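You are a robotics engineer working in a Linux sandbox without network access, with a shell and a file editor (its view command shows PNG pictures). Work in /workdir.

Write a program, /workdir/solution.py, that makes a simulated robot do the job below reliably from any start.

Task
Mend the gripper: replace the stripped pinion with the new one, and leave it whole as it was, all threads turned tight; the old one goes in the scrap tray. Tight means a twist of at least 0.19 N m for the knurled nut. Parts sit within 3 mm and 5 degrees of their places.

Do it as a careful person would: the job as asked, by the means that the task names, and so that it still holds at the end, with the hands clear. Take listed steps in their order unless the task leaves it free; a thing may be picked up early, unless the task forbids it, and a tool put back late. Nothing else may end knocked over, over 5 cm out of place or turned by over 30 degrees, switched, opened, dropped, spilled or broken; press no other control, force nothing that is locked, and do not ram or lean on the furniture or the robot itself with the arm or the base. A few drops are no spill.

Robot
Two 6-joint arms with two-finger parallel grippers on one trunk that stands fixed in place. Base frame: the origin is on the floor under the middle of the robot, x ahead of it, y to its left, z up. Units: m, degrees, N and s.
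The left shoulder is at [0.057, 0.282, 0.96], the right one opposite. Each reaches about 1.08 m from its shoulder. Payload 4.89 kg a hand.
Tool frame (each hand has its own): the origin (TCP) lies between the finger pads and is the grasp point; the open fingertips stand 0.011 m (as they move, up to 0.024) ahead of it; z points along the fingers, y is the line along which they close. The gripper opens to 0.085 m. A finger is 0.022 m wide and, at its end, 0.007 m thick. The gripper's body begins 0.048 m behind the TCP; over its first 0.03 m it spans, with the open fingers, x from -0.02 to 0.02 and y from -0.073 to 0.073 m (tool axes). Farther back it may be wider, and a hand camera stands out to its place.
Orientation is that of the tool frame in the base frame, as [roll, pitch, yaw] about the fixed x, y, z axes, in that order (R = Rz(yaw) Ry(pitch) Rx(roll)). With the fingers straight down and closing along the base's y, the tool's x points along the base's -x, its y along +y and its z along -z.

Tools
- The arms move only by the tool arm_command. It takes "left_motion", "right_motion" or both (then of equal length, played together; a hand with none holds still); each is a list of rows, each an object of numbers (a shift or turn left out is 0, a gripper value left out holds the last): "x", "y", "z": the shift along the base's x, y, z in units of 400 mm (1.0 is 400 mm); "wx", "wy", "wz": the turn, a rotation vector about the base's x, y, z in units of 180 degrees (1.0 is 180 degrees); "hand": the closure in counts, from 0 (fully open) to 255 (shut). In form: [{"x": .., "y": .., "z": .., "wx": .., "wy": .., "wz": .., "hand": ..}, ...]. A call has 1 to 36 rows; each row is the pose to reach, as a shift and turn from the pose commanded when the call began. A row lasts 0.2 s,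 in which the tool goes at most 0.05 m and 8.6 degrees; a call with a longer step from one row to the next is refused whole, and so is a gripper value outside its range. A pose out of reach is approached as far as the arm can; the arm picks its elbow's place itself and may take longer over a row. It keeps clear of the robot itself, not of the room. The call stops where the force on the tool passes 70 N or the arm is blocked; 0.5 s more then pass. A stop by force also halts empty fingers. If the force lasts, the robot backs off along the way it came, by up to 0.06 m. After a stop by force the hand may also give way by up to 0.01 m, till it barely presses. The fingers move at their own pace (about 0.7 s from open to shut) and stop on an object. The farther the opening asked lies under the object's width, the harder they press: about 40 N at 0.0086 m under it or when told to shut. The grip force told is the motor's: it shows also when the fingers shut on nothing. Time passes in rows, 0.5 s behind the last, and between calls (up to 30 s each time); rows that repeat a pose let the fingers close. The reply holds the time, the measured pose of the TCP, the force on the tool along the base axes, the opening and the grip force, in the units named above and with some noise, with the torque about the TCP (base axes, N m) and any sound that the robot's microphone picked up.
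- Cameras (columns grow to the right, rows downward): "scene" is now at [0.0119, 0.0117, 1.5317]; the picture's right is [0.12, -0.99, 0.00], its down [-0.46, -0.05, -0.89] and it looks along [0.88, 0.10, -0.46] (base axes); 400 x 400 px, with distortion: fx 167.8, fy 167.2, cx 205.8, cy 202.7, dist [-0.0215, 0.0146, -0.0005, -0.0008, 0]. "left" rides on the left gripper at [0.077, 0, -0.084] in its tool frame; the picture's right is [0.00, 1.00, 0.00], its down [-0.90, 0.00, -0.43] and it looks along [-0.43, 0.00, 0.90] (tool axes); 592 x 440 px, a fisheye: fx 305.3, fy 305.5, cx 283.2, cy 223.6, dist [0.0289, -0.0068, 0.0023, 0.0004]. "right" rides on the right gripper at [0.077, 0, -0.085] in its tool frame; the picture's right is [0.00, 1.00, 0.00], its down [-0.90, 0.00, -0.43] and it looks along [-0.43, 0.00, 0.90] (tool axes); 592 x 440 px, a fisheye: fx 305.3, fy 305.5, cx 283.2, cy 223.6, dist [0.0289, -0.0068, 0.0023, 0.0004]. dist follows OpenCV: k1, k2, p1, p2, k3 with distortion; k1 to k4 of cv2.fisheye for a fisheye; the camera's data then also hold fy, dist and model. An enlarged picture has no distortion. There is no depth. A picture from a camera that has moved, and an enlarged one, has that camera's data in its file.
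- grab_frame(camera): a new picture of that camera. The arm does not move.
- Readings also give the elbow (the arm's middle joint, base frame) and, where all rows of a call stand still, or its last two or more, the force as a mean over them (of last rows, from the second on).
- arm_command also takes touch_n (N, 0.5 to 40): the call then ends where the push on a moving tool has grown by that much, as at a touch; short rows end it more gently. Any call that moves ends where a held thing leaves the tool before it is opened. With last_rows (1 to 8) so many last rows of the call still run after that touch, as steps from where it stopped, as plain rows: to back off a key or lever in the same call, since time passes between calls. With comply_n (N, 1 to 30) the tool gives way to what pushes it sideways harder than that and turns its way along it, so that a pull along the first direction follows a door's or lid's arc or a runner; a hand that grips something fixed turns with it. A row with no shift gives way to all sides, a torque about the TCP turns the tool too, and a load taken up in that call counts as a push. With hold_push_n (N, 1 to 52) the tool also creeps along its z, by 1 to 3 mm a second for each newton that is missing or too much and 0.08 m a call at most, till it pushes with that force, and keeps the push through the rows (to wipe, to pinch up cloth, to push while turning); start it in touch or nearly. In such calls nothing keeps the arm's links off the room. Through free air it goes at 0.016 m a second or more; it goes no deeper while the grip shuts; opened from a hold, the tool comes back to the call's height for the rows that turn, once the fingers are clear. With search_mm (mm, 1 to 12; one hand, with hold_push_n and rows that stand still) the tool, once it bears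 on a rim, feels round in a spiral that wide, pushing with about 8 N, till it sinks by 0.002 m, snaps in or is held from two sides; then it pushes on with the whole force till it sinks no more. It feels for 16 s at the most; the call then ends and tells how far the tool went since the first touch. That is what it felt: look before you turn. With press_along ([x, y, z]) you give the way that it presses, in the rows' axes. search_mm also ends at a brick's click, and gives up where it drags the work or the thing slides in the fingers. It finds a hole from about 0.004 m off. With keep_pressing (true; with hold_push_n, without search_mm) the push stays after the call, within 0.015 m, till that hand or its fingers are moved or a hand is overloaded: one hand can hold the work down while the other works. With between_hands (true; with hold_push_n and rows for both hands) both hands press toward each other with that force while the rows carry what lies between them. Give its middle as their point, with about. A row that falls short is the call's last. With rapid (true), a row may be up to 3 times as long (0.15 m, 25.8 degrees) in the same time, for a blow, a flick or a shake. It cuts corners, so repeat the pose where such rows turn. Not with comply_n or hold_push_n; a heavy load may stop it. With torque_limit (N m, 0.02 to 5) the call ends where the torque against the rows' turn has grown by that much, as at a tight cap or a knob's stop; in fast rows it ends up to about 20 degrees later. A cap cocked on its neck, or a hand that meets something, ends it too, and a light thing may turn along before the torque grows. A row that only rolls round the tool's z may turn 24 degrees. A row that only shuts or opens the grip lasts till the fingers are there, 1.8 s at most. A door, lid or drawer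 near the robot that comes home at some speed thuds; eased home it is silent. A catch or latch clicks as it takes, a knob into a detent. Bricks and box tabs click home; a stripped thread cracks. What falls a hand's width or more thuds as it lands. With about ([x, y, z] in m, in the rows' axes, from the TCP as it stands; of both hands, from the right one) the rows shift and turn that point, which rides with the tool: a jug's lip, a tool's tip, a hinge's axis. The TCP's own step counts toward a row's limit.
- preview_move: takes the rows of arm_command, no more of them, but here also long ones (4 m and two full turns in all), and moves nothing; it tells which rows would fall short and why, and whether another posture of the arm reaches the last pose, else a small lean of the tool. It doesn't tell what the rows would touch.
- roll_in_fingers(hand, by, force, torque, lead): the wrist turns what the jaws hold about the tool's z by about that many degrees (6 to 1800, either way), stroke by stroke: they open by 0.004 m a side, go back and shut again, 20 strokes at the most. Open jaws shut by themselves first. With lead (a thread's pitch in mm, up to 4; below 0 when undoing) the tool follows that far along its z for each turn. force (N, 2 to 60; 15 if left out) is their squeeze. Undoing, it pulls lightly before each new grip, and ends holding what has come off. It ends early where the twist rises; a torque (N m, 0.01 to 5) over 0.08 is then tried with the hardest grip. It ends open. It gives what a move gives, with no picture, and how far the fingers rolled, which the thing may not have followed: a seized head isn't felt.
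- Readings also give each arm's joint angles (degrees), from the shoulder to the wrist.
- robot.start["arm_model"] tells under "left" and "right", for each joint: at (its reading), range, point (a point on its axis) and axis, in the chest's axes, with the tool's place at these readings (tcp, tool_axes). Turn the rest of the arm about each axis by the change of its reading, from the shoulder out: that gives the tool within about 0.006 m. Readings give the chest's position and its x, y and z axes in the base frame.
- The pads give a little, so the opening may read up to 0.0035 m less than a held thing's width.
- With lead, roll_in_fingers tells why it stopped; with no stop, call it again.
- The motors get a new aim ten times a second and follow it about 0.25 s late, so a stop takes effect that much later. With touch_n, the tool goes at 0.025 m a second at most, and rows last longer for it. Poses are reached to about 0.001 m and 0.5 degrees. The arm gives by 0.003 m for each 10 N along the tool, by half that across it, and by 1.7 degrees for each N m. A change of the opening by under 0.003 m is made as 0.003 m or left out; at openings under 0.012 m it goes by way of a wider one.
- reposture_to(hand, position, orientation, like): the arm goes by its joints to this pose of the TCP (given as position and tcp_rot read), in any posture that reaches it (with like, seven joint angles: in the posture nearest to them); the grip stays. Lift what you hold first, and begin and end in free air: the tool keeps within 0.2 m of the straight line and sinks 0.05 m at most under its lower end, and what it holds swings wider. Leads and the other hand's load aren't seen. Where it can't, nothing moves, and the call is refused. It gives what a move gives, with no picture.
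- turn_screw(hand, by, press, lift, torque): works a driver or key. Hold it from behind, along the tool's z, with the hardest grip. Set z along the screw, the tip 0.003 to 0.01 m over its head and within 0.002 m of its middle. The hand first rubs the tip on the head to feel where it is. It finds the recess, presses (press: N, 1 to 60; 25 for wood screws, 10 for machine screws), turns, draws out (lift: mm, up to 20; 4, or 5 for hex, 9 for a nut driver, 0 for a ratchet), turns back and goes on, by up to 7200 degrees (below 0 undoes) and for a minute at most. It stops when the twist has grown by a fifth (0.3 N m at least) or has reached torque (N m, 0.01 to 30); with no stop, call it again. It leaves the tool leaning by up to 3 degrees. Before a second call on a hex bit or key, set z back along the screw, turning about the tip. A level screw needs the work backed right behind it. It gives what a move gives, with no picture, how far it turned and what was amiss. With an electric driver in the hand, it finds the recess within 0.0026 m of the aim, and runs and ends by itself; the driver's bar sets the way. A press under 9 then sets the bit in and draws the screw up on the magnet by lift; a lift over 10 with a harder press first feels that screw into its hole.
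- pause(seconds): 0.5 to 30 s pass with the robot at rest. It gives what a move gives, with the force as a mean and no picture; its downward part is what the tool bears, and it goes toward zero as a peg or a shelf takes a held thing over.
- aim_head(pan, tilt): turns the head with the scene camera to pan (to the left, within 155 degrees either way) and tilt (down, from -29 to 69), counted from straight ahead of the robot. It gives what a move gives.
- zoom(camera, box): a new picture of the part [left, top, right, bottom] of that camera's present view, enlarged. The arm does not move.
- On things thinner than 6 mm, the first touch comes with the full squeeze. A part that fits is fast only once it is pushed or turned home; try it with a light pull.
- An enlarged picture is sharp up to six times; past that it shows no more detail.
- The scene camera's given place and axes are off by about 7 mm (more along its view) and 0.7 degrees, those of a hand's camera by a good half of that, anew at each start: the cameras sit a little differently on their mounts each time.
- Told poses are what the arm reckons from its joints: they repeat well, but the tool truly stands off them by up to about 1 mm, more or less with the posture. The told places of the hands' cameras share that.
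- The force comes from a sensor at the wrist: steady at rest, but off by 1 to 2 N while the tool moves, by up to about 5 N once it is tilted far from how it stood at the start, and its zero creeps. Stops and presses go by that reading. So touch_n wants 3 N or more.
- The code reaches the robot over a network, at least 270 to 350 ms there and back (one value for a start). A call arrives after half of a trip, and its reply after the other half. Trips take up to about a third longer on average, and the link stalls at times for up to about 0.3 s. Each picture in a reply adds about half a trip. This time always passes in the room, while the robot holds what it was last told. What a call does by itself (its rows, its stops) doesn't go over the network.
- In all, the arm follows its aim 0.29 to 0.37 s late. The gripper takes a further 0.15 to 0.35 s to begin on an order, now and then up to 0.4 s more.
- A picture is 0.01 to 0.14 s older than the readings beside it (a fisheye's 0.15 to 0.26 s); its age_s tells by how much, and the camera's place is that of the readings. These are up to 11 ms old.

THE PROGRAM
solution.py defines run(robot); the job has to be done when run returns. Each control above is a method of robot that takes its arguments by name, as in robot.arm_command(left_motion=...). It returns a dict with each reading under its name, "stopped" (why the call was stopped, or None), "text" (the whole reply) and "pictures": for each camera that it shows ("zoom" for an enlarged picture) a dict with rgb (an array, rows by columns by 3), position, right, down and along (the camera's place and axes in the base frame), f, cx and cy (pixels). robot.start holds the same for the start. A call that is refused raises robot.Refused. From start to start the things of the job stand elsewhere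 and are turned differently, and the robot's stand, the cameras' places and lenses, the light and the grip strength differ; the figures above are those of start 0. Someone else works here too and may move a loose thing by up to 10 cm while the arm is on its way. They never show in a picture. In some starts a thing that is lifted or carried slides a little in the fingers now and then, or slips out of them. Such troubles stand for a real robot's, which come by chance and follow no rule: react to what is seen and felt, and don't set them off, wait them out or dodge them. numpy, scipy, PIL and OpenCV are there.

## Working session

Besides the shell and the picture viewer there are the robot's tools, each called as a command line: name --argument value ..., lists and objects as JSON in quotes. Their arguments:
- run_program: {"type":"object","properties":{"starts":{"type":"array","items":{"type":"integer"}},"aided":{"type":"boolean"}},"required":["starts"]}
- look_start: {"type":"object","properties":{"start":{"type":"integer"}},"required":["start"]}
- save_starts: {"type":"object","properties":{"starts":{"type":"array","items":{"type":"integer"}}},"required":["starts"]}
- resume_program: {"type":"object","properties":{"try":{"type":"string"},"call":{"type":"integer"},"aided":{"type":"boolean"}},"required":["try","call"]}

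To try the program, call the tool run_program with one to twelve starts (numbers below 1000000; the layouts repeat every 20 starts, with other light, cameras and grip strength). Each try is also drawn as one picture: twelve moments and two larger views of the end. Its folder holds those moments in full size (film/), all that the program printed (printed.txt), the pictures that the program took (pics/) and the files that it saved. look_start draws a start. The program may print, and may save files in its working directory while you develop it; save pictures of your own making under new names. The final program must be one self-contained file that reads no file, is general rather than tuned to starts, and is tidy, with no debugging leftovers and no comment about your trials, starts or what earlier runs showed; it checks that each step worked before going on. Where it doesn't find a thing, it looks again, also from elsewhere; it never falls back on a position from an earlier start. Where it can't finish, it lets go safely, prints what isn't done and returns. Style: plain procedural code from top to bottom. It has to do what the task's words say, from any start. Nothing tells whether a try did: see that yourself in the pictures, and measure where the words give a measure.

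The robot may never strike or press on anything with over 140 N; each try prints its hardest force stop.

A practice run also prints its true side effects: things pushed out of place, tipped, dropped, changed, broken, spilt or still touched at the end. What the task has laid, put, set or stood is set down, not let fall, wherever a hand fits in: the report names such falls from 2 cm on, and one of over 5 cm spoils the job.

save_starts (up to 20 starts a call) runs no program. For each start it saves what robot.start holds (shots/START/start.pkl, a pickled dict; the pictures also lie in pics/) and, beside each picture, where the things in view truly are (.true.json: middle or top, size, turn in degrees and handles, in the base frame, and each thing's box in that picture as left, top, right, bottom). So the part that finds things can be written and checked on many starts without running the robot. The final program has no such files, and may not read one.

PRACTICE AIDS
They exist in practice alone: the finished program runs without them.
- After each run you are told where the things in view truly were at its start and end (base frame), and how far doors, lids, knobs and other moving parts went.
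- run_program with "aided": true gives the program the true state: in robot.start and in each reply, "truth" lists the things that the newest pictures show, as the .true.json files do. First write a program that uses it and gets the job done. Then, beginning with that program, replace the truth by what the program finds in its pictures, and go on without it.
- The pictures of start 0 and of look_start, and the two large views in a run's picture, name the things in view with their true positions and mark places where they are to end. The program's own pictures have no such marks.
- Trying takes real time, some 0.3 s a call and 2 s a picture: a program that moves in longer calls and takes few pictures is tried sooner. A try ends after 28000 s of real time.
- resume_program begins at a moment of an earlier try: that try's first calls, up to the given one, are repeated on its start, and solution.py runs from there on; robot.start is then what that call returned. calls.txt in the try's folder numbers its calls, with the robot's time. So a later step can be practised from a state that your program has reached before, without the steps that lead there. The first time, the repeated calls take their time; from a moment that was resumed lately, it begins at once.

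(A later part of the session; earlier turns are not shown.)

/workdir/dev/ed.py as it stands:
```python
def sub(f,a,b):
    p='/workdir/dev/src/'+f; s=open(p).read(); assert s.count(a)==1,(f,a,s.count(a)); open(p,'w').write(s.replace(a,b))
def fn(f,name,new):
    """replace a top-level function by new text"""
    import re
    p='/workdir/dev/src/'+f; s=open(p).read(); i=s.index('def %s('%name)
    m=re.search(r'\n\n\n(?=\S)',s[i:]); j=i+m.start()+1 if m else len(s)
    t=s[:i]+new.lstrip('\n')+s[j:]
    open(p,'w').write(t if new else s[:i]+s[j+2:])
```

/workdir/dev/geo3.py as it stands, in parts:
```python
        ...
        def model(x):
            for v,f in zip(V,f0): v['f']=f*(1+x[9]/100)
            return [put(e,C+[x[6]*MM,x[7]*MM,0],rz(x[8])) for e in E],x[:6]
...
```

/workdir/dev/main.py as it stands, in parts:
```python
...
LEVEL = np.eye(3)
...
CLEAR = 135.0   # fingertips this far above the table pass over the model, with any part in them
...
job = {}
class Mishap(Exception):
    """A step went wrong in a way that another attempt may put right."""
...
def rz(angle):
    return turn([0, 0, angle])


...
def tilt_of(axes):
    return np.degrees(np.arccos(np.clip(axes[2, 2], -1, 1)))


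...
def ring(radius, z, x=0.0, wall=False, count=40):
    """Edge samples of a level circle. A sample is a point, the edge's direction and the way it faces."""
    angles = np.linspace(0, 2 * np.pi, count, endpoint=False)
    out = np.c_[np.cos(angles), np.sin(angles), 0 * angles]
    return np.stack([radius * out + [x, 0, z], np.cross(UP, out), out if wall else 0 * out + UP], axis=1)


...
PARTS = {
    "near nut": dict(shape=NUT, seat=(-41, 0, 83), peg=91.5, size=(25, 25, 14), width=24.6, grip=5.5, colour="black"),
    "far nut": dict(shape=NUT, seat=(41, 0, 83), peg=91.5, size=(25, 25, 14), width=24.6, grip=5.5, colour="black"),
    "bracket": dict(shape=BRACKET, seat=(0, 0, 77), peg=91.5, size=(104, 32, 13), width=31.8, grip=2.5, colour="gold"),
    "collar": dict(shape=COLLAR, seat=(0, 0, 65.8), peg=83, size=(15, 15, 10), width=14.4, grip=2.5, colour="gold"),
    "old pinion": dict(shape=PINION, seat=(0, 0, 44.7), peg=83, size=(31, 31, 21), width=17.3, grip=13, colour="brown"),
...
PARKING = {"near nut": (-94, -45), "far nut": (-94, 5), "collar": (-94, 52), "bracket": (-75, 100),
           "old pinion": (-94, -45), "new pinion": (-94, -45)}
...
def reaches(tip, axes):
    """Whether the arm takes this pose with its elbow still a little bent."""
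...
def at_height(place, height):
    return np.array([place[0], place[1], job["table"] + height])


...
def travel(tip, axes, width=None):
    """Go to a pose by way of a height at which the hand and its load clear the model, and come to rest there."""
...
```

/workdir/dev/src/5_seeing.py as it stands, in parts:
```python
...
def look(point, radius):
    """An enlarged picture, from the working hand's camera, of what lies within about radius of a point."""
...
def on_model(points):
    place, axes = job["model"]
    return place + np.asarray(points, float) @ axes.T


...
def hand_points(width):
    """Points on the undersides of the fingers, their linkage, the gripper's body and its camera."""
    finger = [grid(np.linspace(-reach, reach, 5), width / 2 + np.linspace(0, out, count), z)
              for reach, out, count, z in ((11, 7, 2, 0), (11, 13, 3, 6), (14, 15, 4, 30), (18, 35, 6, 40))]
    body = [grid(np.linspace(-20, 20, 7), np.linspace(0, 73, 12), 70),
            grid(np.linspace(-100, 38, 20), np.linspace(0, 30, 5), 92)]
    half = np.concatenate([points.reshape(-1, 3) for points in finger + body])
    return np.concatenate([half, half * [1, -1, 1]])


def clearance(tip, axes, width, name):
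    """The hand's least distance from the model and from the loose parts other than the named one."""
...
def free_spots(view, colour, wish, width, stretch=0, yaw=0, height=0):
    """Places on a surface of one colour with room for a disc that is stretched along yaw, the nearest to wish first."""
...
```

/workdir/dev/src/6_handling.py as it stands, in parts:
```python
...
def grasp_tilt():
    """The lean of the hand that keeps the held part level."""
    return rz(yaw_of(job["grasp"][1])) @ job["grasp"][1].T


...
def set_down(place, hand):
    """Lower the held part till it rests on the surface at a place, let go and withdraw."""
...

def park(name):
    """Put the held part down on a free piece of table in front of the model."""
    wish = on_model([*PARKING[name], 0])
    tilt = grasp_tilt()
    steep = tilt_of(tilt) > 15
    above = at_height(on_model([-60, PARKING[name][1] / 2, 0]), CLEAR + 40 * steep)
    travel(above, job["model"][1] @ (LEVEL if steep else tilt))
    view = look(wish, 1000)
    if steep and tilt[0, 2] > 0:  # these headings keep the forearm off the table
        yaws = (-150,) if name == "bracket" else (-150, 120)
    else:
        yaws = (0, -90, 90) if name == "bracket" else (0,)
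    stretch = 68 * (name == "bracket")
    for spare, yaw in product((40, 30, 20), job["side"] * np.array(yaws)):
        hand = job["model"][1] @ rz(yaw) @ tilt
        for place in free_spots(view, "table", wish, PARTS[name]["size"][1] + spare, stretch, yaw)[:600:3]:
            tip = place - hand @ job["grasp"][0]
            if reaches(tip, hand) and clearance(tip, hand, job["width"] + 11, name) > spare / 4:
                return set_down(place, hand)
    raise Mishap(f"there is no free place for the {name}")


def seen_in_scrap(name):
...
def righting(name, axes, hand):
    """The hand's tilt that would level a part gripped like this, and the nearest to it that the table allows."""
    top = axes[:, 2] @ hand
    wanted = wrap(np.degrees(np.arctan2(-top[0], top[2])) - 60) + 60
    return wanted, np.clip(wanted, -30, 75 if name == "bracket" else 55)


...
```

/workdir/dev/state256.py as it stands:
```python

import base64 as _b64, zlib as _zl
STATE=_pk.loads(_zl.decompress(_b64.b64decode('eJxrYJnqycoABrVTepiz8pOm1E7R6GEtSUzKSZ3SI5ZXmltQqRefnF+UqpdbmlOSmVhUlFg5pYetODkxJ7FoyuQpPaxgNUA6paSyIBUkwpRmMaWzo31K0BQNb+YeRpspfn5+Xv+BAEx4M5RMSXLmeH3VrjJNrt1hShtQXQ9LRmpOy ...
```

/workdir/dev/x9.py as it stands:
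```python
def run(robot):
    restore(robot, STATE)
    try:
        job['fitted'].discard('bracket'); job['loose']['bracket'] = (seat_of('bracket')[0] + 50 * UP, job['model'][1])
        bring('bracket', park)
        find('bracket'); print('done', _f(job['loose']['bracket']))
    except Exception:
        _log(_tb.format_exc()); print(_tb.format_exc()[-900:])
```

```bash
cd /workdir; ls runs | tail -8; ls runs/042* | head -40; cat runs/043*/printed.txt | head -80; cat dev/x10.py; cat dev/ed.py
```

```text
040_start255
040_start256
040_start257
040_start258
040_start259
041_start256
042_start256
043_start256
calls.txt
film
film.png
log.txt
pics
printed.txt
solution.py
v001_view_model.pkl
v001_view_model.png
v002_seen_on_peg.pkl
v002_seen_on_peg.png
v003_search.pkl
v003_search.png
v004_search.pkl
v004_search.png
v005_search.pkl
v005_search.png
v006_examine.pkl
v006_examine.png
v007_examine.pkl
v007_examine.png
v008_examine.pkl
v008_examine.png
v009_search.pkl
v009_search.png
v010_search.pkl
v010_search.png
v011_search.pkl
v011_search.png
v012_examine.pkl
v012_examine.png
v013_examine.pkl
v013_examine.png
v014_examine.pkl
v014_examine.png
v015_park.pkl
v015_park.png
v016_search.pkl
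v016_search.png
v017_search.pkl
def run(robot):
    restore(robot, STATE)
    try:
        for side in (-1, 1):
            use_hand(side)
            if side == 1:
                use_hand(-1); step_aside(); use_hand(1)
            for px, py in ((610, 100), (610, -100), (780, 100), (780, -150)):
                p = np.array([px, py * -side, 792.0])
                travel(at_height(p, 175), LEVEL)
                out = []
                for h in (60, 90, 120, 150, -60, -90, -120, -150):
                    h = h * -side
                    hand = rz(h) @ ry(68)
                    spin = Rotation.from_matrix(hand @ rz(h).T).as_rotvec(degrees=True)
                    rows = []
                    for axes, tip in ((rz(h / 2), job['tip']), (rz(h), job['tip']), (rz(h) @ ry(34), at_height(p, 135)), (hand, at_height(p, 135)), (hand, p)):
                        sp = Rotation.from_matrix(axes @ job['axes'].T).as_rotvec(degrees=True)
                        sh = tip - job['tip'] + FINGERTIP * (axes[:, 2] - job['axes'][:, 2])
                        rows.append(dict(zip(("x", "y", "z", "wx", "wy", "wz"), np.r_[sh / 400, sp / 180].tolist())))
                    r = robot.preview_move(**{job['hand'] + '_motion': rows})
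                    _log(side, p, h, reaches(p, hand), r['text'][:330].replace('\n', ' | '))
    except Exception:
        _log(_tb.format_exc()); print(_tb.format_exc()[-900:])
def sub(f,a,b):
    p='/workdir/dev/src/'+f; s=open(p).read(); assert s.count(a)==1,(f,a,s.count(a)); open(p,'w').write(s.replace(a,b))
def fn(f,name,new):
    """replace a top-level function by new text"""
    import re
    p='/workdir/dev/src/'+f; s=open(p).read(); i=s.index('def %s('%name)
    m=re.search(r'\n\n\n(?=\S)',s[i:]); j=i+m.start()+1 if m else len(s)
    t=s[:i]+new.lstrip('\n')+s[j:]
    open(p,'w').write(t if new else s[:i]+s[j+2:])
```

View /workdir/runs/042_start256/film.png

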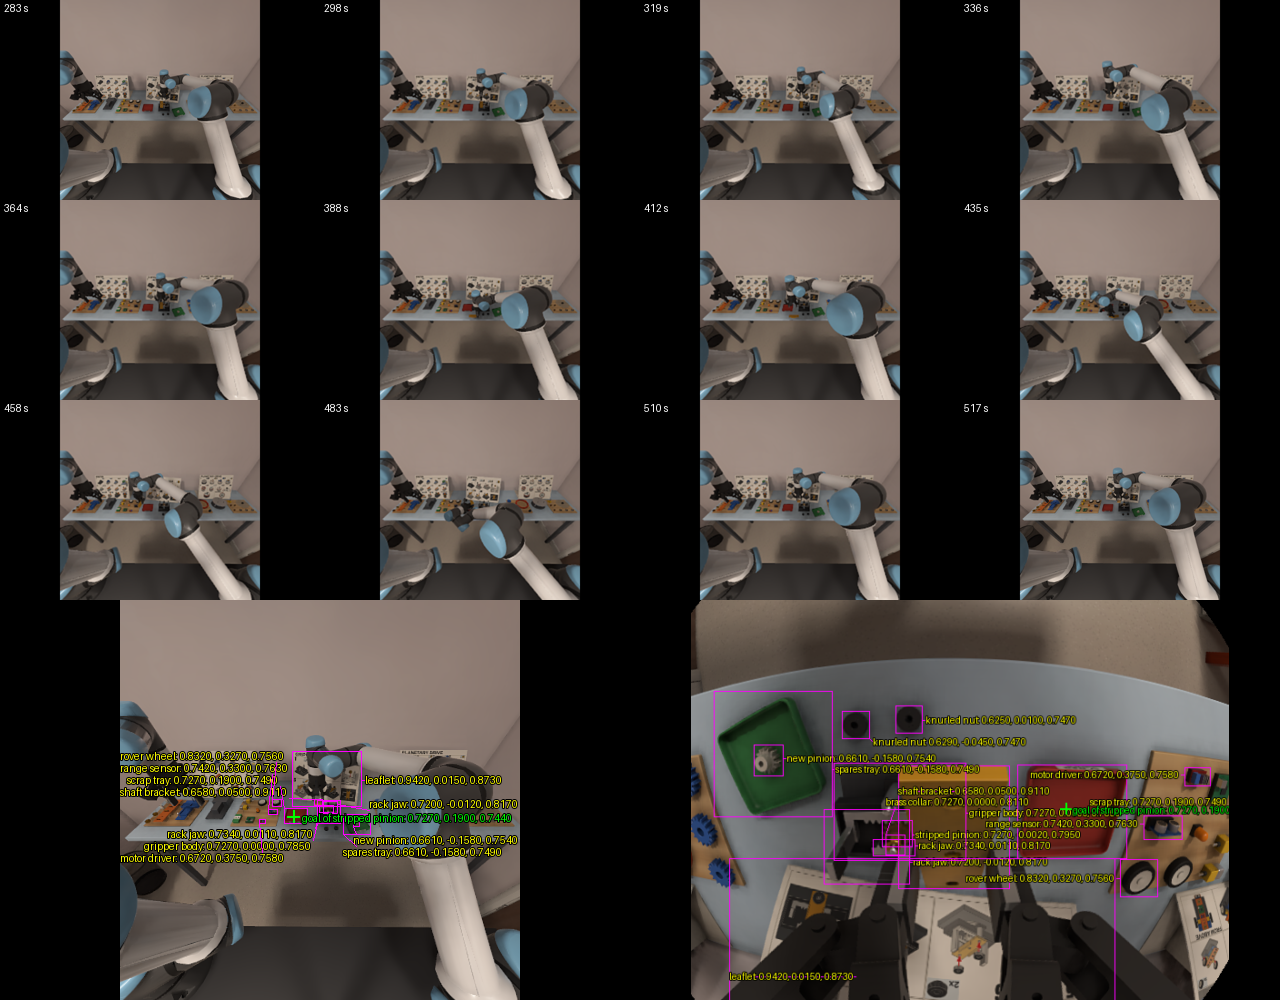

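```bash
cd /workdir; cut -c1-200 runs/043*/log.txt | grep -v ' \. ' | cut -c1-150 | head -70
```

```text
 285.9 -1 [610. 100. 792.] 60 False right hand would fall short: row 3, 4, 5 (row 3: joint 3 at its end (1 is at the shoulder); short by 0.003 m and 2
 285.9 -1 [610. 100. 792.] 90 False right hand would fall short: row 4, 5 (row 4: joint 3 at its end (1 is at the shoulder); short by 0.01 m and 26.0 
 285.9 -1 [610. 100. 792.] 120 True every row is in reach
 285.9 -1 [610. 100. 792.] 150 True right hand would fall short: row 5 (row 5: the arm would meet the robot's body; short by 0.082 m and 2.0 degrees; 
 285.9 -1 [610. 100. 792.] -60 True every row is in reach
 285.9 -1 [610. 100. 792.] -90 True every row is in reach
 285.9 -1 [610. 100. 792.] -120 True every row is in reach
 285.9 -1 [610. 100. 792.] -150 True right hand would fall short: row 2, 3, 4, 5 (row 2: joint 6 at its end (1 is at the shoulder); short by 0.001 m a
 290.3 -1 [ 610. -100.  792.] 60 True every row is in reach
 290.3 -1 [ 610. -100.  792.] 90 True every row is in reach
 290.3 -1 [ 610. -100.  792.] 120 True every row is in reach
 290.3 -1 [ 610. -100.  792.] 150 True every row is in reach
 290.3 -1 [ 610. -100.  792.] -60 True every row is in reach
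 290.3 -1 [ 610. -100.  792.] -90 True every row is in reach
 290.3 -1 [ 610. -100.  792.] -120 True every row is in reach
 290.3 -1 [ 610. -100.  792.] -150 True every row is in reach
 295.1 -1 [780. 100. 792.] 60 False right hand would fall short: row 3, 4, 5 (row 3: joint 3 at its end (1 is at the shoulder); short by 0.042 m and 3
 295.1 -1 [780. 100. 792.] 90 False right hand would fall short: row 3, 4, 5 (row 3: joint 3 at its end (1 is at the shoulder); short by 0.04 m and 33
 295.1 -1 [780. 100. 792.] 120 False right hand would fall short: row 4, 5 (row 4: joint 3 at its end (1 is at the shoulder); short by 0.013 m and 36.
 295.1 -1 [780. 100. 792.] 150 True every row is in reach
 295.1 -1 [780. 100. 792.] -60 True every row is in reach
 295.1 -1 [780. 100. 792.] -90 True every row is in reach
 295.1 -1 [780. 100. 792.] -120 True every row is in reach
 295.1 -1 [780. 100. 792.] -150 True right hand would fall short: row 3, 4, 5 (row 3: joint 6 at its end (1 is at the shoulder); short by 0.004 m and 
 299.9 -1 [ 780. -150.  792.] 60 False right hand would fall short: row 4, 5 (row 4: joint 3 at its end (1 is at the shoulder); short by 0.013 m and 3
 299.9 -1 [ 780. -150.  792.] 90 True every row is in reach
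 299.9 -1 [ 780. -150.  792.] 120 True right hand would fall short: row 5 (row 5: the arm would meet the robot's body; short by 0.084 m and 2.0 degree
 299.9 -1 [ 780. -150.  792.] 150 True every row is in reach
 299.9 -1 [ 780. -150.  792.] -60 True every row is in reach
 299.9 -1 [ 780. -150.  792.] -90 True every row is in reach
 299.9 -1 [ 780. -150.  792.] -120 True every row is in reach
 299.9 -1 [ 780. -150.  792.] -150 True every row is in reach
 310.2 1 [ 610. -100.  792.] -60 False left hand would fall short: row 3, 4, 5 (row 3: joint 3 at its end (1 is at the shoulder); short by 0.003 m and
 310.2 1 [ 610. -100.  792.] -90 False left hand would fall short: row 4, 5 (row 4: joint 3 at its end (1 is at the shoulder); short by 0.01 m and 26.
 310.2 1 [ 610. -100.  792.] -120 True every row is in reach
 310.2 1 [ 610. -100.  792.] -150 True left hand would fall short: row 4, 5 (row 4: the arm would meet the robot's body; short by 0.004 m and 13.0 deg
 310.2 1 [ 610. -100.  792.] 60 True every row is in reach
 310.2 1 [ 610. -100.  792.] 90 True every row is in reach
 310.2 1 [ 610. -100.  792.] 120 True every row is in reach
 310.2 1 [ 610. -100.  792.] 150 True left hand would fall short: row 2, 3, 4, 5 (row 2: joint 6 at its end (1 is at the shoulder); short by 0.001 m a
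 314.6 1 [610. 100. 792.] -60 True every row is in reach
 314.6 1 [610. 100. 792.] -90 True every row is in reach
 314.6 1 [610. 100. 792.] -120 True every row is in reach
 314.6 1 [610. 100. 792.] -150 True every row is in reach
 314.6 1 [610. 100. 792.] 60 True every row is in reach
 314.6 1 [610. 100. 792.] 90 True every row is in reach
 314.6 1 [610. 100. 792.] 120 True every row is in reach
 314.6 1 [610. 100. 792.] 150 True every row is in reach
 319.6 1 [ 780. -100.  792.] -60 False left hand would fall short: row 3, 4, 5 (row 3: joint 3 at its end (1 is at the shoulder); short by 0.043 m and
 319.6 1 [ 780. -100.  792.] -90 False left hand would fall short: row 3, 4, 5 (row 3: joint 3 at its end (1 is at the shoulder); short by 0.04 m and 
 319.6 1 [ 780. -100.  792.] -120 False left hand would fall short: row 4, 5 (row 4: joint 3 at its end (1 is at the shoulder); short by 0.013 m and 3
 319.6 1 [ 780. -100.  792.] -150 True left hand would fall short: row 4, 5 (row 4: the arm would meet the robot's body; short by 0.003 m and 7.0 degr
 319.6 1 [ 780. -100.  792.] 60 True every row is in reach
 319.6 1 [ 780. -100.  792.] 90 True every row is in reach
 319.6 1 [ 780. -100.  792.] 120 True every row is in reach
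 319.6 1 [ 780. -100.  792.] 150 True left hand would fall short: row 3, 4, 5 (row 3: joint 6 at its end (1 is at the shoulder); short by 0.004 m and 
 324.4 1 [780. 150. 792.] -60 False left hand would fall short: row 4, 5 (row 4: joint 3 at its end (1 is at the shoulder); short by 0.013 m and 33.0 
 324.4 1 [780. 150. 792.] -90 True every row is in reach
 324.4 1 [780. 150. 792.] -120 True left hand would fall short: row 4, 5 (row 4: the arm would meet the robot's body; short by 0.003 m and 9.0 degrees
 324.4 1 [780. 150. 792.] -150 True every row is in reach
 324.4 1 [780. 150. 792.] 60 True every row is in reach
 324.4 1 [780. 150. 792.] 90 True every row is in reach
 324.4 1 [780. 150. 792.] 120 True every row is in reach
 324.4 1 [780. 150. 792.] 150 True every row is in reach
```

```bash
cd /workdir/dev; cp -r src src_v5; python3 - <<'E'
from ed import *
fn('6_handling.py','park','''
def park(name):
    """Put the held part down on a free piece of table in front of the model."""
    wish = on_model([*PARKING[name], 0])
    tilt = grasp_tilt()
    steep = tilt_of(tilt) > 15
    above = at_height(on_model([-60, PARKING[name][1] / 2, 0]), CLEAR + 40 * steep)
    travel(above, job["model"][1] @ (LEVEL if steep else tilt))
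    view = look(wish, 1000)
    if steep and tilt[0, 2] > 0:  # with the wrist out on its own side, the forearm stays off the table
        yaws = (90, 120, 60)
    else:
        yaws = (0, -90, 90) if name == "bracket" else (0,)
    stretch = 68 * (name == "bracket")
    for spare, yaw in product((40, 30, 20), job["side"] * np.array(yaws)):
        hand = job["model"][1] @ rz(yaw) @ tilt
        for place in free_spots(view, "table", wish, PARTS[name]["size"][1] + spare, stretch, yaw)[:1800:3]:
            tip = place - hand @ job["grasp"][0]
            if reaches(tip, hand) and clearance(tip, hand, job["width"] + 11, name) > spare / 4:
                return set_down(place, hand)
    raise Mishap(f"there is no free place for the {name}")
''')
sub('6_handling.py','75 if name == "bracket" else 55','72 if name == "bracket" else 55')
sub('5_seeing.py','''    """Points on the undersides of the fingers, their linkage, the gripper's body and its camera."""''','''    """Points on the outsides of the fingers, their linkage, the gripper's body, its camera and the wrist."""''')
sub('5_seeing.py','''    half = np.concatenate([points.reshape(-1, 3) for points in finger + body])
''','''    wrist = [ring(40, z, count=12)[:7, 0] for z in range(105, 270, 15)]
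    half = np.concatenate([points.reshape(-1, 3) for points in finger + body + wrist])
''')
E
./build.sh dev restore.py state256.py x9.py; grep -n "hand_points" src/*.py
```

```text
1424 main.py
src/5_seeing.py:119:def hand_points(width):
src/5_seeing.py:132:    points = tip + hand_points(width) @ axes.T
src/6_handling.py:351:    hand = job["tip"] + hand_points(opening()) @ job["axes"].T
```

resume_program --try "040_start256" --call 117 --aided true

```text
start 256: the program ran to its end; ended at 691 s after 152 calls; force stops 0; side effects: none; picture: runs/044_start256/film.png
truly, at the start (base frame, m): rack jaw middle [0.734, 0.01, 0.817], turned -90.0 degrees; rack jaw middle [0.72, -0.01, 0.817], turned 90.0 degrees; new pinion middle [0.661, -0.158, 0.754], turned -74.0 degrees; shaft bracket middle [0.727, 0.0, 0.823], turned -90.0 degrees; knurled nut middle [0.686, 0.0, 0.83], turned -90.0 degrees; knurled nut middle [0.768, 0.0, 0.83], turned -90.0 degrees; stripped pinion middle [0.727, -0.001, 0.795], turned 0.0 degrees; grip scrap top [0.727, 0.19, 0.744], turned -90.0 degrees; planet gear middle [0.677, -0.317, 0.755], turned -90.0 degrees; planet gear middle [0.757, -0.317, 0.755], turned -90.0 degrees; ring gear board middle [0.757, -0.415, 0.744], turned -90.0 degrees; ring gear middle [0.785, -0.462, 0.755], turned -90.0 degrees; hand knob middle [0.67, -0.515, 0.758], turned 0.0 degrees; planet gear middle [0.837, -0.317, 0.755], turned -90.0 degrees; spares tray middle [0.661, -0.158, 0.749], turned -74.0 degrees; scrap tray middle [0.727, 0.19, 0.749], turned -90.0 degrees
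truly, at the end (base frame, m): rack jaw middle [0.734, 0.011, 0.817], turned -90.0 degrees; rack jaw middle [0.721, -0.029, 0.835], turned 96.0 degrees; new pinion middle [0.667, -0.157, 0.754], turned -74.0 degrees; brass collar middle [0.727, 0.0, 0.811], turned -85.0 degrees; shaft bracket middle [0.773, -0.158, 0.746], turned 0.0 degrees; knurled nut middle [0.63, -0.043, 0.747], turned 81.0 degrees; knurled nut middle [0.625, 0.01, 0.747], turned 91.0 degrees; stripped pinion middle [0.727, -0.002, 0.795], turned 5.0 degrees; grip scrap top [0.727, 0.19, 0.744], turned -90.0 degrees; spares tray middle [0.665, -0.158, 0.749], turned -74.0 degrees; gripper body middle [0.727, 0.0, 0.785], turned -90.0 degrees; planet gear middle [0.756, -0.32, 0.755], turned -91.0 degrees; planet gear middle [0.837, -0.317, 0.755], turned -90.0 degrees; planet gear middle [0.677, -0.317, 0.755], turned -90.0 degrees; leaflet middle [0.942, 0.015, 0.873], turned -100.0 degrees; ring gear board middle [0.757, -0.415, 0.744], turned -90.0 degrees
Trying again: something lies where the bracket was to go.
Trying again: something lies where the bracket was to go.
Trying again: something lies where the bracket was to go.
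done ([772.39,-156.99,739.8],R(91.0,0.0))
```

```bash
cd /workdir; cut -c1-210 runs/044*/log.txt | grep -v '   T ' | awk '/stand_up/{f=1} f' | grep -v 'LOOK\|locate\|floor_under\|has_colour' | head -150
```

```text
 305.7   > stand_up(bracket,[726.84,28.43,801.3],R(0.0,179.5))
 305.7    ! usable there is no room to grip the bracket
 305.7    > shove([726.84,28.43,801.3],R(0.0,179.5))
 305.7     < usable(bracket,(([794.84,28.43,797.3],R(180.0,0.0),0),([794.84,28.43,797.3],R(-0.0,0.0),0),([794.84,28.43,797.3],R(-90.0,0.0),0),([794.84,28.43,797.3],R(90.0,0.0),0))) = (([794.84,28.43,797.3],R(-0
 322.5     . travel 13 [795.0, 28.5, 875.2] e [0.2, 0.0, 0.4] R(0.1,0.1) j6 -22 F [-0.2, -0.2, -0.1] Tz 0.02 w 14.8 g 0.1  
 326.6     . shove 16 [794.9, 28.2, 797.4] e [0.1, -0.3, 0.1] R(-0.0,0.1) j6 -22 F [0.3, -0.1, 0.6] Tz 0.01 w 14.8 g 0.0  
 330.0     . shove 12 [773.8, 28.3, 797.2] e [-0.0, -0.2, -0.1] R(0.1,0.1) j6 -23 F [1.3, 0.5, -0.4] Tz 0.0 w 14.8 g 0.0  
 331.1     . shove 1 [777.1, 28.3, 797.2] e [0.3, -0.2, -0.1] R(-0.0,0.1) j6 -23 F [0.3, -0.1, -0.2] Tz 0.0 w 14.8 g 0.0  
 331.1   > search(bracket)
 332.7    . rise 3 [776.6, 28.2, 874.8] e [-0.2, -0.3, 0.0] R(-0.0,0.1) j6 -23 F [-0.1, 0.0, -0.6] Tz 0.0 w 14.8 g 0.0  
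 335.0    . travel 7 [657.7, -119.2, 969.9] e [-0.3, 0.1, 0.1] R(-0.0,0.1) j6 -15 F [0.5, 0.1, -0.4] Tz 0.01 w 14.8 g 0.1  
 337.2    . travel 4 [656.4, 0.9, 970.1] e [-0.5, 0.2, 0.3] R(0.1,0.1) j6 -25 F [0.6, -0.4, 0.0] Tz 0.0 w 14.8 g 0.0  
 339.6    . travel 5 [655.3, 120.9, 969.3] e [-0.3, 0.3, -0.5] R(0.1,0.2) j6 -33 F [0.3, -0.2, 0.2] Tz 0.02 w 14.8 g 0.0  
 339.6    < patches((v009_search,v010_search,v011_search),bracket,[726.86,0.81,816.8]) = ([714.6,26.69,806.3],[823.93,-104.21,816.3])
 339.6    > examine(bracket,[714.6,26.69,806.3])
 344.2     . travel 13 [714.8, 26.4, 884.8] e [0.2, -0.3, 0.0] R(90.4,0.1) j6 66 F [0.1, 0.5, 0.0] Tz 0.01 w 59.2 g 0.0  
 348.2     . travel 13 [714.6, 26.4, 884.9] e [-0.0, -0.2, 0.1] R(0.6,0.1) j6 -24 F [0.5, 0.1, 0.0] Tz 0.01 w 59.2 g 0.0  
 352.2     . travel 13 [714.8, 26.4, 885.1] e [0.2, -0.3, 0.3] R(-89.4,0.1) j6 -114 F [0.3, 0.4, 0.4] Tz 0.0 w 59.2 g 0.0  
 352.2     < judge((v012_examine,v013_examine,v014_examine),bracket,[714.6,26.69,806.3]) = (0.371,[710.88,28.79,800.7],R(0.0,178.5))
 352.2    < examine = (0.371,[710.88,28.79,800.7],R(0.0,178.5))
 352.2   < search = ([710.88,28.79,800.7],R(0.0,178.5))
 352.2   > stand_up(bracket,[710.88,28.79,800.7],R(0.0,178.5))
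 352.2    < usable(bracket,(([713.88,28.79,795.51],R(0.0,30.0),32),([707.88,28.79,795.51],R(180.0,30.0),32),([710.88,28.79,794.7],R(0.0,0.0),32),([710.88,28.79,794.7],R(180.0,0.0),32),..60)) = (([662.88,28.79,7
 352.2    > straddle(bracket,(([662.88,28.79,798.7],R(0.0,0.0),32))){'slack': '8'}
 371.1     . travel 13 [663.0, 28.5, 875.0] e [0.2, -0.3, 0.2] R(-0.1,0.2) j6 -26 F [0.9, -0.2, -0.3] Tz 0.01 w 42.4 g 0.0  
 374.2     . straddle 6 [662.8, 28.7, 820.5] e [-0.0, -0.1, -0.2] R(-0.2,0.2) j6 -27 F [0.2, 0.3, -0.2] Tz 0.0 w 42.4 g 0.0  
 376.4     . straddle 6 [662.8, 28.8, 799.1] e [-0.0, -0.0, 0.4] R(-0.2,0.2) j6 -27 F [0.7, -0.1, 0.0] Tz 0.02 w 42.4 g 0.0  
 378.1     . squeeze 2 [662.8, 28.8, 799.3] e [-0.0, -0.0, 0.6] R(-0.2,0.2) j6 -26 F [0.63, -0.15, 0.17] Tz 0.02 w 32.0 g 41.8  
 379.7    . stand_up 3 [662.7, 25.0, 799.5] e [-0.2, 0.2, -0.2] R(-0.2,0.2) j6 -26 F [0.2, 1.2, -0.3] Tz 0.04 w 32.0 g 41.7  
 382.6    . lift 10 [662.5, 24.7, 838.8] e [-0.4, -0.1, 0.0] R(-0.2,0.2) j6 -26 F [0.3, 0.0, -1.0] Tz -0.02 w 32.0 g 41.6  
 384.0    . rise 2 [663.2, 24.8, 874.7] e [0.3, -0.0, -0.1] R(-0.2,0.2) j6 -26 F [0.5, 0.4, -1.1] Tz -0.02 w 32.0 g 41.6  
 384.0    > park(bracket)
 385.3     . travel 2 [666.1, 49.7, 874.7] e [-0.3, -0.5, -0.1] R(0.4,1.2) j6 -27 F [0.6, -0.6, -0.7] Tz -0.01 w 32.0 g 42.3  
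 385.3     < free_spots(v015_park,table,[650.85,100.05,739.8],72,..6) = []
 385.3     < free_spots(v015_park,table,[650.85,100.05,739.8],72,..6) = arr(808, 3)
 385.3     > set_down([601.76,109.55,739.8],R(90.6,1.5))
 389.3      . travel 13 [602.3, 61.1, 875.1] e [0.1, -0.4, 0.3] R(90.4,1.5) j6 59 F [0.8, -0.6, -0.6] Tz 0.0 w 32.0 g 41.9  
 395.2      . set_down 13 [602.8, 61.6, 749.7] e [0.6, 0.1, 0.2] R(90.3,1.5) j6 59 F [0.3, 0.1, -0.4] Tz 0.0 w 32.0 g 41.4  
 397.1      . set_down 7 [602.4, 61.7, 746.4] e [0.2, 0.2, 5.8] R(90.5,1.2) j6 59 F [0.6, 0.2, -0.4] Tz 0.02 w 32.0 g 41.9 stopped in row 6 (right hand): the force on the tool changed by as much as was asked; t
 398.7      . set_down 1 [602.4, 61.6, 746.3] e [0.0, -0.1, -0.1] R(90.5,1.7) j6 59 F [0.43, -0.13, -0.08] Tz 0.02 w 42.8 g 0.1  
 400.2      . set_down 3 [602.2, 62.2, 770.5] e [-0.2, -0.2, -0.9] R(90.5,1.7) j6 59 F [0.6, -0.4, -0.8] Tz -0.03 w 42.8 g 0.0  
 400.2   > search(bracket)
 402.0    . rise 4 [602.4, 62.1, 874.7] e [0.0, -0.2, -0.1] R(90.5,1.6) j6 59 F [-0.1, -0.2, -0.7] Tz -0.01 w 42.8 g 0.0  
 405.5    . travel 13 [657.7, -119.3, 969.5] e [-0.3, 0.1, -0.3] R(-0.1,0.4) j6 -15 F [0.6, 0.5, -0.6] Tz -0.01 w 42.8 g 0.0  
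 407.7    . travel 4 [655.9, 0.5, 969.9] e [-0.9, -0.1, 0.1] R(0.0,0.5) j6 -25 F [0.5, -0.3, -0.1] Tz -0.02 w 42.8 g 0.0  
 410.1    . travel 5 [655.1, 121.0, 969.7] e [-0.5, 0.4, -0.1] R(0.0,0.4) j6 -33 F [0.3, -0.3, -0.5] Tz -0.01 w 42.8 g 0.1  
 410.1    < patches((v016_search,v017_search,v018_search),bracket,[601.76,109.55,739.8]) = ([601.78,107.55,746.3])
 410.1    > examine(bracket,[601.78,107.55,746.3])
 414.8     . travel 13 [601.5, 107.5, 884.3] e [-0.3, -0.1, -0.5] R(90.9,0.5) j6 57 F [0.7, 0.3, 0.2] Tz 0.01 w 58.8 g 0.0  
 418.8     . travel 13 [601.5, 107.8, 884.4] e [-0.3, 0.2, -0.4] R(0.6,0.5) j6 -33 F [0.7, -0.1, 0.0] Tz 0.0 w 58.8 g 0.1  
 422.8     . travel 13 [601.6, 107.6, 884.2] e [-0.2, 0.0, -0.6] R(-89.1,0.3) j6 -123 F [0.7, 0.2, 0.0] Tz 0.0 w 58.8 g 0.1  
 422.8     < judge((v019_examine,v020_examine,v021_examine),bracket,[601.78,107.55,746.3]) = (0.478,[602.14,109.95,745.71],R(88.5,177.0))
 422.8    < examine = (0.478,[602.14,109.95,745.71],R(88.5,177.0))
 422.8   < search = ([602.14,109.95,745.71],R(88.5,177.0))
 422.8   > stand_up(bracket,[602.14,109.95,745.71],R(88.5,177.0))
 422.8    < usable(bracket,(([602.38,100.89,747.3],R(-88.5,30.0),32),([601.9,119.01,747.3],R(91.5,30.0),32),([602.14,109.95,741.8],R(-88.5,0.0),32),([602.14,109.95,741.8],R(91.5,0.0),32),..60)) = (([602.38,100.
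 422.8    > straddle(bracket,(([602.38,100.89,747.3],R(-88.5,30.0),32),([601.9,119.01,747.3],R(91.5,30.0),32),([602.14,109.95,741.8],R(-88.5,0.0),32),([603.2,69.73,762.01],R(-88.5,30.0),32),..11)){'slack': '8'}
 443.9     . straddle 12 [601.5, 101.4, 769.0] e [-0.9, 0.5, -0.3] R(-88.6,29.5) j6 -134 F [0.5, -0.6, 0.7] Tz -0.01 w 42.8 g 0.1  
 446.1     . straddle 6 [602.4, 101.4, 747.5] e [0.0, 0.5, 0.2] R(-88.6,29.5) j6 -134 F [0.6, -0.6, 1.0] Tz -0.02 w 42.8 g 0.0  
 448.0     . squeeze 2 [602.4, 101.4, 747.6] e [0.0, 0.5, 0.3] R(-88.6,29.5) j6 -134 F [0.59, -0.68, 1.1] Tz -0.03 w 32.0 g 42.1  
 451.0    . lift 10 [602.4, 101.0, 785.7] e [0.0, 0.1, -0.2] R(-88.6,29.5) j6 -134 F [0.3, -0.6, -0.4] Tz -0.03 w 32.0 g 41.9  
 452.5    . rise 3 [602.5, 100.7, 874.5] e [0.1, -0.2, -0.3] R(-88.5,29.8) j6 -134 F [0.5, -0.6, -0.7] Tz -0.05 w 32.0 g 41.9  
 454.2    . rise 4 [602.3, 100.8, 874.7] e [-0.1, -0.1, -0.1] R(-88.5,0.0) j6 -122 F [0.4, 0.1, -0.9] Tz 0.0 w 32.0 g 41.7  
 454.2    > park(bracket)
 457.8     . travel 13 [665.8, 50.2, 914.5] e [-0.5, 0.0, -0.3] R(0.6,0.4) j6 -27 F [0.0, -0.1, -0.8] Tz 0.0 w 32.0 g 41.7  
 457.8     < free_spots(v022_park,table,[650.85,100.05,739.8],72,..6) = arr(908, 3)
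 457.8     > set_down([607.86,99.61,739.8],R(-89.4,72.0))
 462.2      . travel 15 [607.0, 139.7, 874.7] e [-0.4, -0.3, -0.1] R(-89.3,72.3) j6 -134 F [2.1, -1.3, -2.1] Tz 0.28 w 32.0 g 42.3  
 466.6      . set_down 9 [608.0, 139.7, 793.4] e [0.5, -0.3, 6.4] R(-89.0,72.3) j6 -134 F [1.7, -1.4, -2.3] Tz 0.24 w 32.0 g 42.2  ['the right forearm leant on something, up to 62 N', 'hardest press of base, tr
 468.0      . set_down 7 [609.3, 140.3, 793.2] e [1.9, 0.3, 15.2] R(-88.9,72.3) j6 -133 F [1.7, -1.1, -2.1] Tz 0.25 w 32.0 g 42.0 stopped in row 3 (right hand): the arm was blocked (forearm on something outside
 468.0     ! set_down something lies where the bracket was to go
 468.0    ! park something lies where the bracket was to go
 468.0   ! stand_up something lies where the bracket was to go
 468.0  ! find something lies where the bracket was to go
 468.0  > recover()
 469.5   . rise 3 [609.5, 139.4, 873.5] e [0.2, -0.9, -1.3] R(-89.0,72.3) j6 -133 F [1.8, -1.4, -2.9] Tz 0.24 w 32.0 g 41.8  ['the right forearm leant on something, up to 18 N', 'hardest press of base, trunk or
 472.4   . rise 10 [609.6, 139.7, 873.4] e [0.3, -0.5, -1.4] R(-89.0,0.1) j6 -125 F [0.5, -0.3, -0.7] Tz 0.0 w 32.0 g 42.5  ['hardest press of base, trunk or arm so far: 80 N', 'stops so far: 1']
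 472.4   > park(bracket)
 476.0    . travel 13 [666.6, 50.0, 913.7] e [0.3, -0.2, -1.1] R(0.4,0.1) j6 -27 F [0.3, 0.4, -0.8] Tz 0.0 w 32.0 g 41.6  ['hardest press of base, trunk or arm so far: 80 N', 'stops so far: 1']
 476.0    < free_spots(v023_park,table,[650.85,100.05,739.8],72,..6) = arr(515, 3)
 476.0    > set_down([631.02,181.85,739.8],R(-89.4,72.0))
 480.4     . travel 15 [631.1, 221.2, 874.0] e [0.4, -0.9, -0.8] R(-89.5,72.0) j6 -143 F [1.6, -1.5, -2.1] Tz 0.22 w 32.0 g 41.4  ['hardest press of base, trunk or arm so far: 80 N', 'stops so far: 1']
 484.9     . set_down 9 [628.5, 220.5, 831.7] e [-2.1, -1.7, 44.7] R(-88.8,72.2) j6 -143 F [1.8, -1.0, -2.3] Tz 0.24 w 32.0 g 41.7 stopped in row 8 (right hand): the arm was blocked (forearm on something outsid
 484.9    ! set_down something lies where the bracket was to go
 484.9   ! park something lies where the bracket was to go
 484.9  ! recover something lies where the bracket was to go
 484.9  > recover()
 488.3   . lift 12 [628.6, 220.7, 877.6] e [0.1, 0.2, -0.1] R(-88.8,72.2) j6 -143 F [1.1, -1.1, -3.0] Tz 0.15 w 32.0 g 41.7  ['hardest press of base, trunk or arm so far: 80 N', 'stops so far: 2']
 491.3   . rise 10 [628.4, 220.3, 877.6] e [-0.1, -0.2, -0.0] R(-88.7,0.3) j6 -128 F [0.0, -0.1, -0.6] Tz -0.01 w 32.0 g 42.3  ['hardest press of base, trunk or arm so far: 80 N', 'stops so far: 2']
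 491.3   > park(bracket)
 494.8    . travel 13 [666.8, 49.6, 914.7] e [0.4, -0.6, -0.1] R(0.5,0.2) j6 -27 F [0.3, 0.2, -0.6] Tz 0.02 w 32.0 g 41.7  ['hardest press of base, trunk or arm so far: 80 N', 'stops so far: 2']
 494.8    < free_spots(v024_park,table,[650.85,100.05,739.8],72,..6) = arr(13, 3)
 494.8    > set_down([600.23,259.54,739.8],R(-89.4,72.0))
 499.3     . travel 15 [600.1, 300.0, 874.2] e [0.3, 0.1, -0.6] R(-89.5,72.1) j6 -151 F [1.9, -1.2, -2.2] Tz 0.26 w 32.0 g 42.0  ['hardest press of base, trunk or arm so far: 80 N', 'stops so far: 2']
 504.1     . set_down 9 [601.9, 306.5, 830.0] e [2.1, 6.6, 43.0] R(-88.6,72.6) j6 -152 F [1.5, -1.0, -2.8] Tz 0.2 w 32.0 g 41.8 stopped in row 9 (right hand): the arm was blocked (forearm on something outside);
 504.1    ! set_down something lies where the bracket was to go
 504.1   ! park something lies where the bracket was to go
 504.1  ! recover something lies where the bracket was to go
 504.1  > recover()
 507.4   . lift 12 [602.0, 306.7, 877.9] e [0.1, 0.2, 0.1] R(-88.5,72.6) j6 -152 F [1.4, -1.3, -3.1] Tz 0.18 w 32.0 g 41.8  ['hardest press of base, trunk or arm so far: 80 N', 'stops so far: 3']
 510.3   . rise 9 [601.3, 306.0, 877.6] e [-0.6, -0.5, -0.3] R(-88.7,1.7) j6 -133 F [0.2, -0.1, -0.7] Tz 0.01 w 32.0 g 42.4  ['hardest press of base, trunk or arm so far: 80 N', 'stops so far: 3']
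 510.3   > park(bracket)
 513.9    . travel 13 [665.8, 50.2, 914.8] e [-0.6, -0.0, 0.0] R(0.5,0.3) j6 -27 F [0.0, 0.4, -0.8] Tz -0.01 w 32.0 g 42.2  ['hardest press of base, trunk or arm so far: 80 N', 'stops so far: 3']
 513.9    < free_spots(v025_park,table,[650.85,100.05,739.8],72,..6) = []
 513.9    < free_spots(v025_park,table,[650.85,100.05,739.8],72,..6) = []
 513.9    < free_spots(v025_park,table,[650.85,100.05,739.8],72,..6) = []
 513.9    < free_spots(v025_park,table,[650.85,100.05,739.8],62,..6) = arr(136, 3)
 513.9    > set_down([770.4,-150.75,739.8],R(-89.4,72.0))
 518.4     . travel 15 [770.3, -110.5, 874.9] e [0.3, -0.0, 0.1] R(-89.4,72.0) j6 -69 F [1.5, -1.0, -2.5] Tz 0.21 w 32.0 g 41.8  ['hardest press of base, trunk or arm so far: 80 N', 'stops so far: 3']
 522.8     . set_down 9 [769.9, -110.2, 787.2] e [-0.1, 0.3, 0.2] R(-89.4,71.9) j6 -69 F [1.9, -1.4, -1.9] Tz 0.27 w 32.0 g 42.5  ['hardest press of base, trunk or arm so far: 80 N', 'stops so far: 3']
 524.5     . set_down 7 [769.7, -110.1, 784.6] e [-0.3, 0.4, 6.6] R(-89.3,72.0) j6 -68 F [1.7, -1.4, -0.7] Tz 0.22 w 32.0 g 41.9 stopped in row 5 (right hand): the force on the tool changed by as much as was as
 526.1     . set_down 1 [769.6, -110.1, 784.5] e [-0.1, 0.0, -0.1] R(-89.3,72.0) j6 -68 F [1.64, -1.33, -1.58] Tz 0.27 w 43.2 g 3.4  ['hardest press of base, trunk or arm so far: 80 N', 'stops so far: 3']
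 528.2     . set_down 6 [770.3, -177.4, 806.1] e [-0.1, -0.7, -0.1] R(-89.4,72.0) j6 -55 F [1.7, -1.0, -2.8] Tz 0.21 w 43.2 g 3.0  ['hardest press of base, trunk or arm so far: 80 N', 'stops so far: 3']
 529.8   . rise 3 [770.3, -177.4, 874.7] e [-0.1, -0.7, -0.1] R(-89.3,71.9) j6 -55 F [1.5, -1.1, -2.3] Tz 0.2 w 42.0 g 0.1  ['hardest press of base, trunk or arm so far: 80 N', 'stops so far: 3']
 532.7   . rise 10 [770.7, -177.3, 874.7] e [0.3, -0.6, -0.1] R(-89.4,0.1) j6 -98 F [0.1, -0.3, -0.3] Tz 0.01 w 42.0 g 0.0  ['hardest press of base, trunk or arm so far: 80 N', 'stops so far: 3']
 532.7  > find(bracket)
 532.7   > inspect(bracket,[770.4,-150.75,739.8],R(-89.3,0.0))
 532.7    < usable(bracket,(([770.4,-150.75,742.3],R(-89.3,0.0),31.8),([785.2,-150.57,747.3],R(-89.3,0.0),2.5),([755.6,-150.93,747.3],R(-89.3,0.0),2.5),([770.84,-186.75,742.3],R(-89.3,0.0),31.8),..14)) = (([785
 534.1    . travel 2 [785.1, -151.5, 874.0] e [-0.1, -0.9, -0.8] R(-89.4,0.1) j6 -100 F [0.0, -0.6, -0.5] Tz 0.0 w 42.0 g 0.2  ['hardest press of base, trunk or arm so far: 80 N', 'stops so far: 3']
 538.7    . inspect 10 [785.6, -151.5, 787.3] e [0.4, -0.9, 0.0] R(-89.4,0.1) j6 -100 F [0.3, -0.6, 0.4] Tz 0.02 w 42.0 g 0.1  ['hardest press of base, trunk or arm so far: 80 N', 'stops so far: 3']
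 538.7   < inspect = False
 538.7   > search(bracket)
 541.0    . rise 3 [785.4, -151.5, 874.0] e [0.2, -0.9, -0.8] R(-89.4,0.1) j6 -100 F [0.4, 0.2, -1.0] Tz 0.0 w 42.0 g 0.1  ['hardest press of base, trunk or arm so far: 80 N', 'stops so far: 3']
 544.6    . travel 13 [658.0, -119.9, 969.5] e [-0.0, -0.5, -0.3] R(-0.1,0.1) j6 -15 F [0.8, -0.3, -0.3] Tz -0.01 w 42.0 g 0.0  ['hardest press of base, trunk or arm so far: 80 N', 'stops so far: 3']
 546.8    . travel 4 [657.3, 0.4, 969.5] e [0.5, -0.2, -0.3] R(-0.2,0.1) j6 -25 F [0.8, -0.9, -0.1] Tz 0.0 w 42.0 g 0.1  ['hardest press of base, trunk or arm so far: 80 N', 'stops so far: 3']
 549.1    . travel 5 [655.0, 120.5, 969.2] e [-0.6, -0.1, -0.6] R(-0.2,0.1) j6 -33 F [0.5, -0.7, -0.3] Tz 0.0 w 42.0 g 0.1  ['hardest press of base, trunk or arm so far: 80 N', 'stops so far: 3']
 549.1    < patches((v027_search,v028_search,v029_search),bracket,[770.4,-150.75,739.8]) = ([783.64,-272.62,746.3])
 549.1    > examine(bracket,[783.64,-272.62,746.3])
 553.9     . travel 13 [767.2, -273.1, 884.1] e [0.3, -0.5, -0.7] R(90.4,0.3) j6 89 F [0.5, 0.6, 0.1] Tz 0.0 w 59.2 g 0.1  ['hardest press of base, trunk or arm so far: 80 N', 'stops so far: 3']
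 557.9     . travel 13 [767.1, -272.7, 884.1] e [0.3, -0.1, -0.7] R(0.6,0.3) j6 -0 F [0.5, 0.2, -0.2] Tz 0.0 w 59.2 g 0.0  ['hardest press of base, trunk or arm so far: 80 N', 'stops so far: 3']
 561.9     . travel 13 [767.2, -272.7, 884.6] e [0.3, -0.1, -0.2] R(-89.4,0.3) j6 -90 F [0.3, -0.1, -0.9] Tz 0.01 w 59.2 g 0.1  ['hardest press of base, trunk or arm so far: 80 N', 'stops so far: 3']
 561.9     < judge((v030_examine,v031_examine,v032_examine),bracket,[783.64,-272.62,746.3]) = (0.455,[771.14,-254.92,759.3],R(-76.7,18.0))
 561.9    < examine = (0.455,[771.14,-254.92,759.3],R(-76.7,18.0))
 561.9   < search = ([771.14,-254.92,759.3],R(-76.7,18.0))
 561.9   > stand_up(bracket,[771.14,-254.92,759.3],R(-76.7,18.0))
 561.9    < usable(bracket,(([771.14,-254.92,753.3],R(-78.1,0.0),32),([771.14,-254.92,753.3],R(101.9,0.0),32),([771.76,-257.86,754.1],R(-78.1,30.0),32),([770.52,-251.99,754.1],R(101.9,30.0),32),..60)) = (([771.
 561.9    > straddle(bracket,(([771.14,-254.92,753.3],R(-78.1,0.0),32),([778.53,-290.16,753.3],R(-78.1,0.0),32),([763.75,-219.69,753.3],R(101.9,0.0),32),([777.32,-284.37,746.45],R(-78.1,25.0),32),..9)){'slack':
 582.2     . straddle 12 [771.2, -255.4, 775.4] e [0.1, -0.5, 0.1] R(-78.1,0.1) j6 -80 F [0.2, -0.2, 0.0] Tz 0.0 w 42.0 g 0.1  ['hardest press of base, trunk or arm so far: 80 N', 'stops so far: 3']
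 584.4     . straddle 6 [771.2, -255.3, 753.0] e [0.1, -0.4, -0.3] R(-78.1,0.1) j6 -80 F [0.4, -0.3, -0.1] Tz 0.0 w 42.0 g 0.1  ['hardest press of base, trunk or arm so far: 80 N', 'stops so far: 3']
 586.3     . squeeze 2 [771.2, -255.3, 754.5] e [0.1, -0.4, 1.2] R(-78.1,0.1) j6 -81 F [0.34, -0.03, 1.5] Tz 0.0 w 32.8 g 41.6  ['hardest press of base, trunk or arm so far: 80 N', 'stops so far: 3']
 588.3    . rise 5 [771.0, -255.2, 874.4] e [-0.1, -0.3, -0.4] R(-78.1,0.1) j6 -81 F [0.7, -0.3, -1.3] Tz -0.01 w 32.8 g 42.1  ['hardest press of base, trunk or arm so far: 80 N', 'stops so far: 3']
 588.3    > park(bracket)
 591.4     . travel 11 [666.4, 49.9, 874.2] e [0.1, -0.3, -0.6] R(0.7,13.9) j6 -24 F [1.3, -1.0, -2.2] Tz -0.05 w 32.8 g 42.1  ['hardest press of base, trunk or arm so far: 80 N', 'stops so far: 3']
 591.4     < free_spots(v033_park,table,[650.85,100.05,739.8],72,..6) = []
 591.4     < free_spots(v033_park,table,[650.85,100.05,739.8],72,..6) = []
 591.4     < free_spots(v033_park,table,[650.85,100.05,739.8],72,..6) = []
 591.4     < free_spots(v033_park,table,[650.85,100.05,739.8],62,..6) = []
 591.4     < free_spots(v033_park,table,[650.85,100.05,739.8],62,..6) = arr(46, 3)
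 591.4     > set_down([772.83,-192.73,739.8],R(90.6,14.1))
 595.5      . travel 13 [773.2, -194.8, 874.7] e [0.4, -0.6, -0.1] R(90.6,14.0) j6 78 F [0.3, 0.1, -0.8] Tz -0.02 w 32.4 g 41.9  ['hardest press of base, trunk or arm so far: 80 N', 'stops so far: 3']
```

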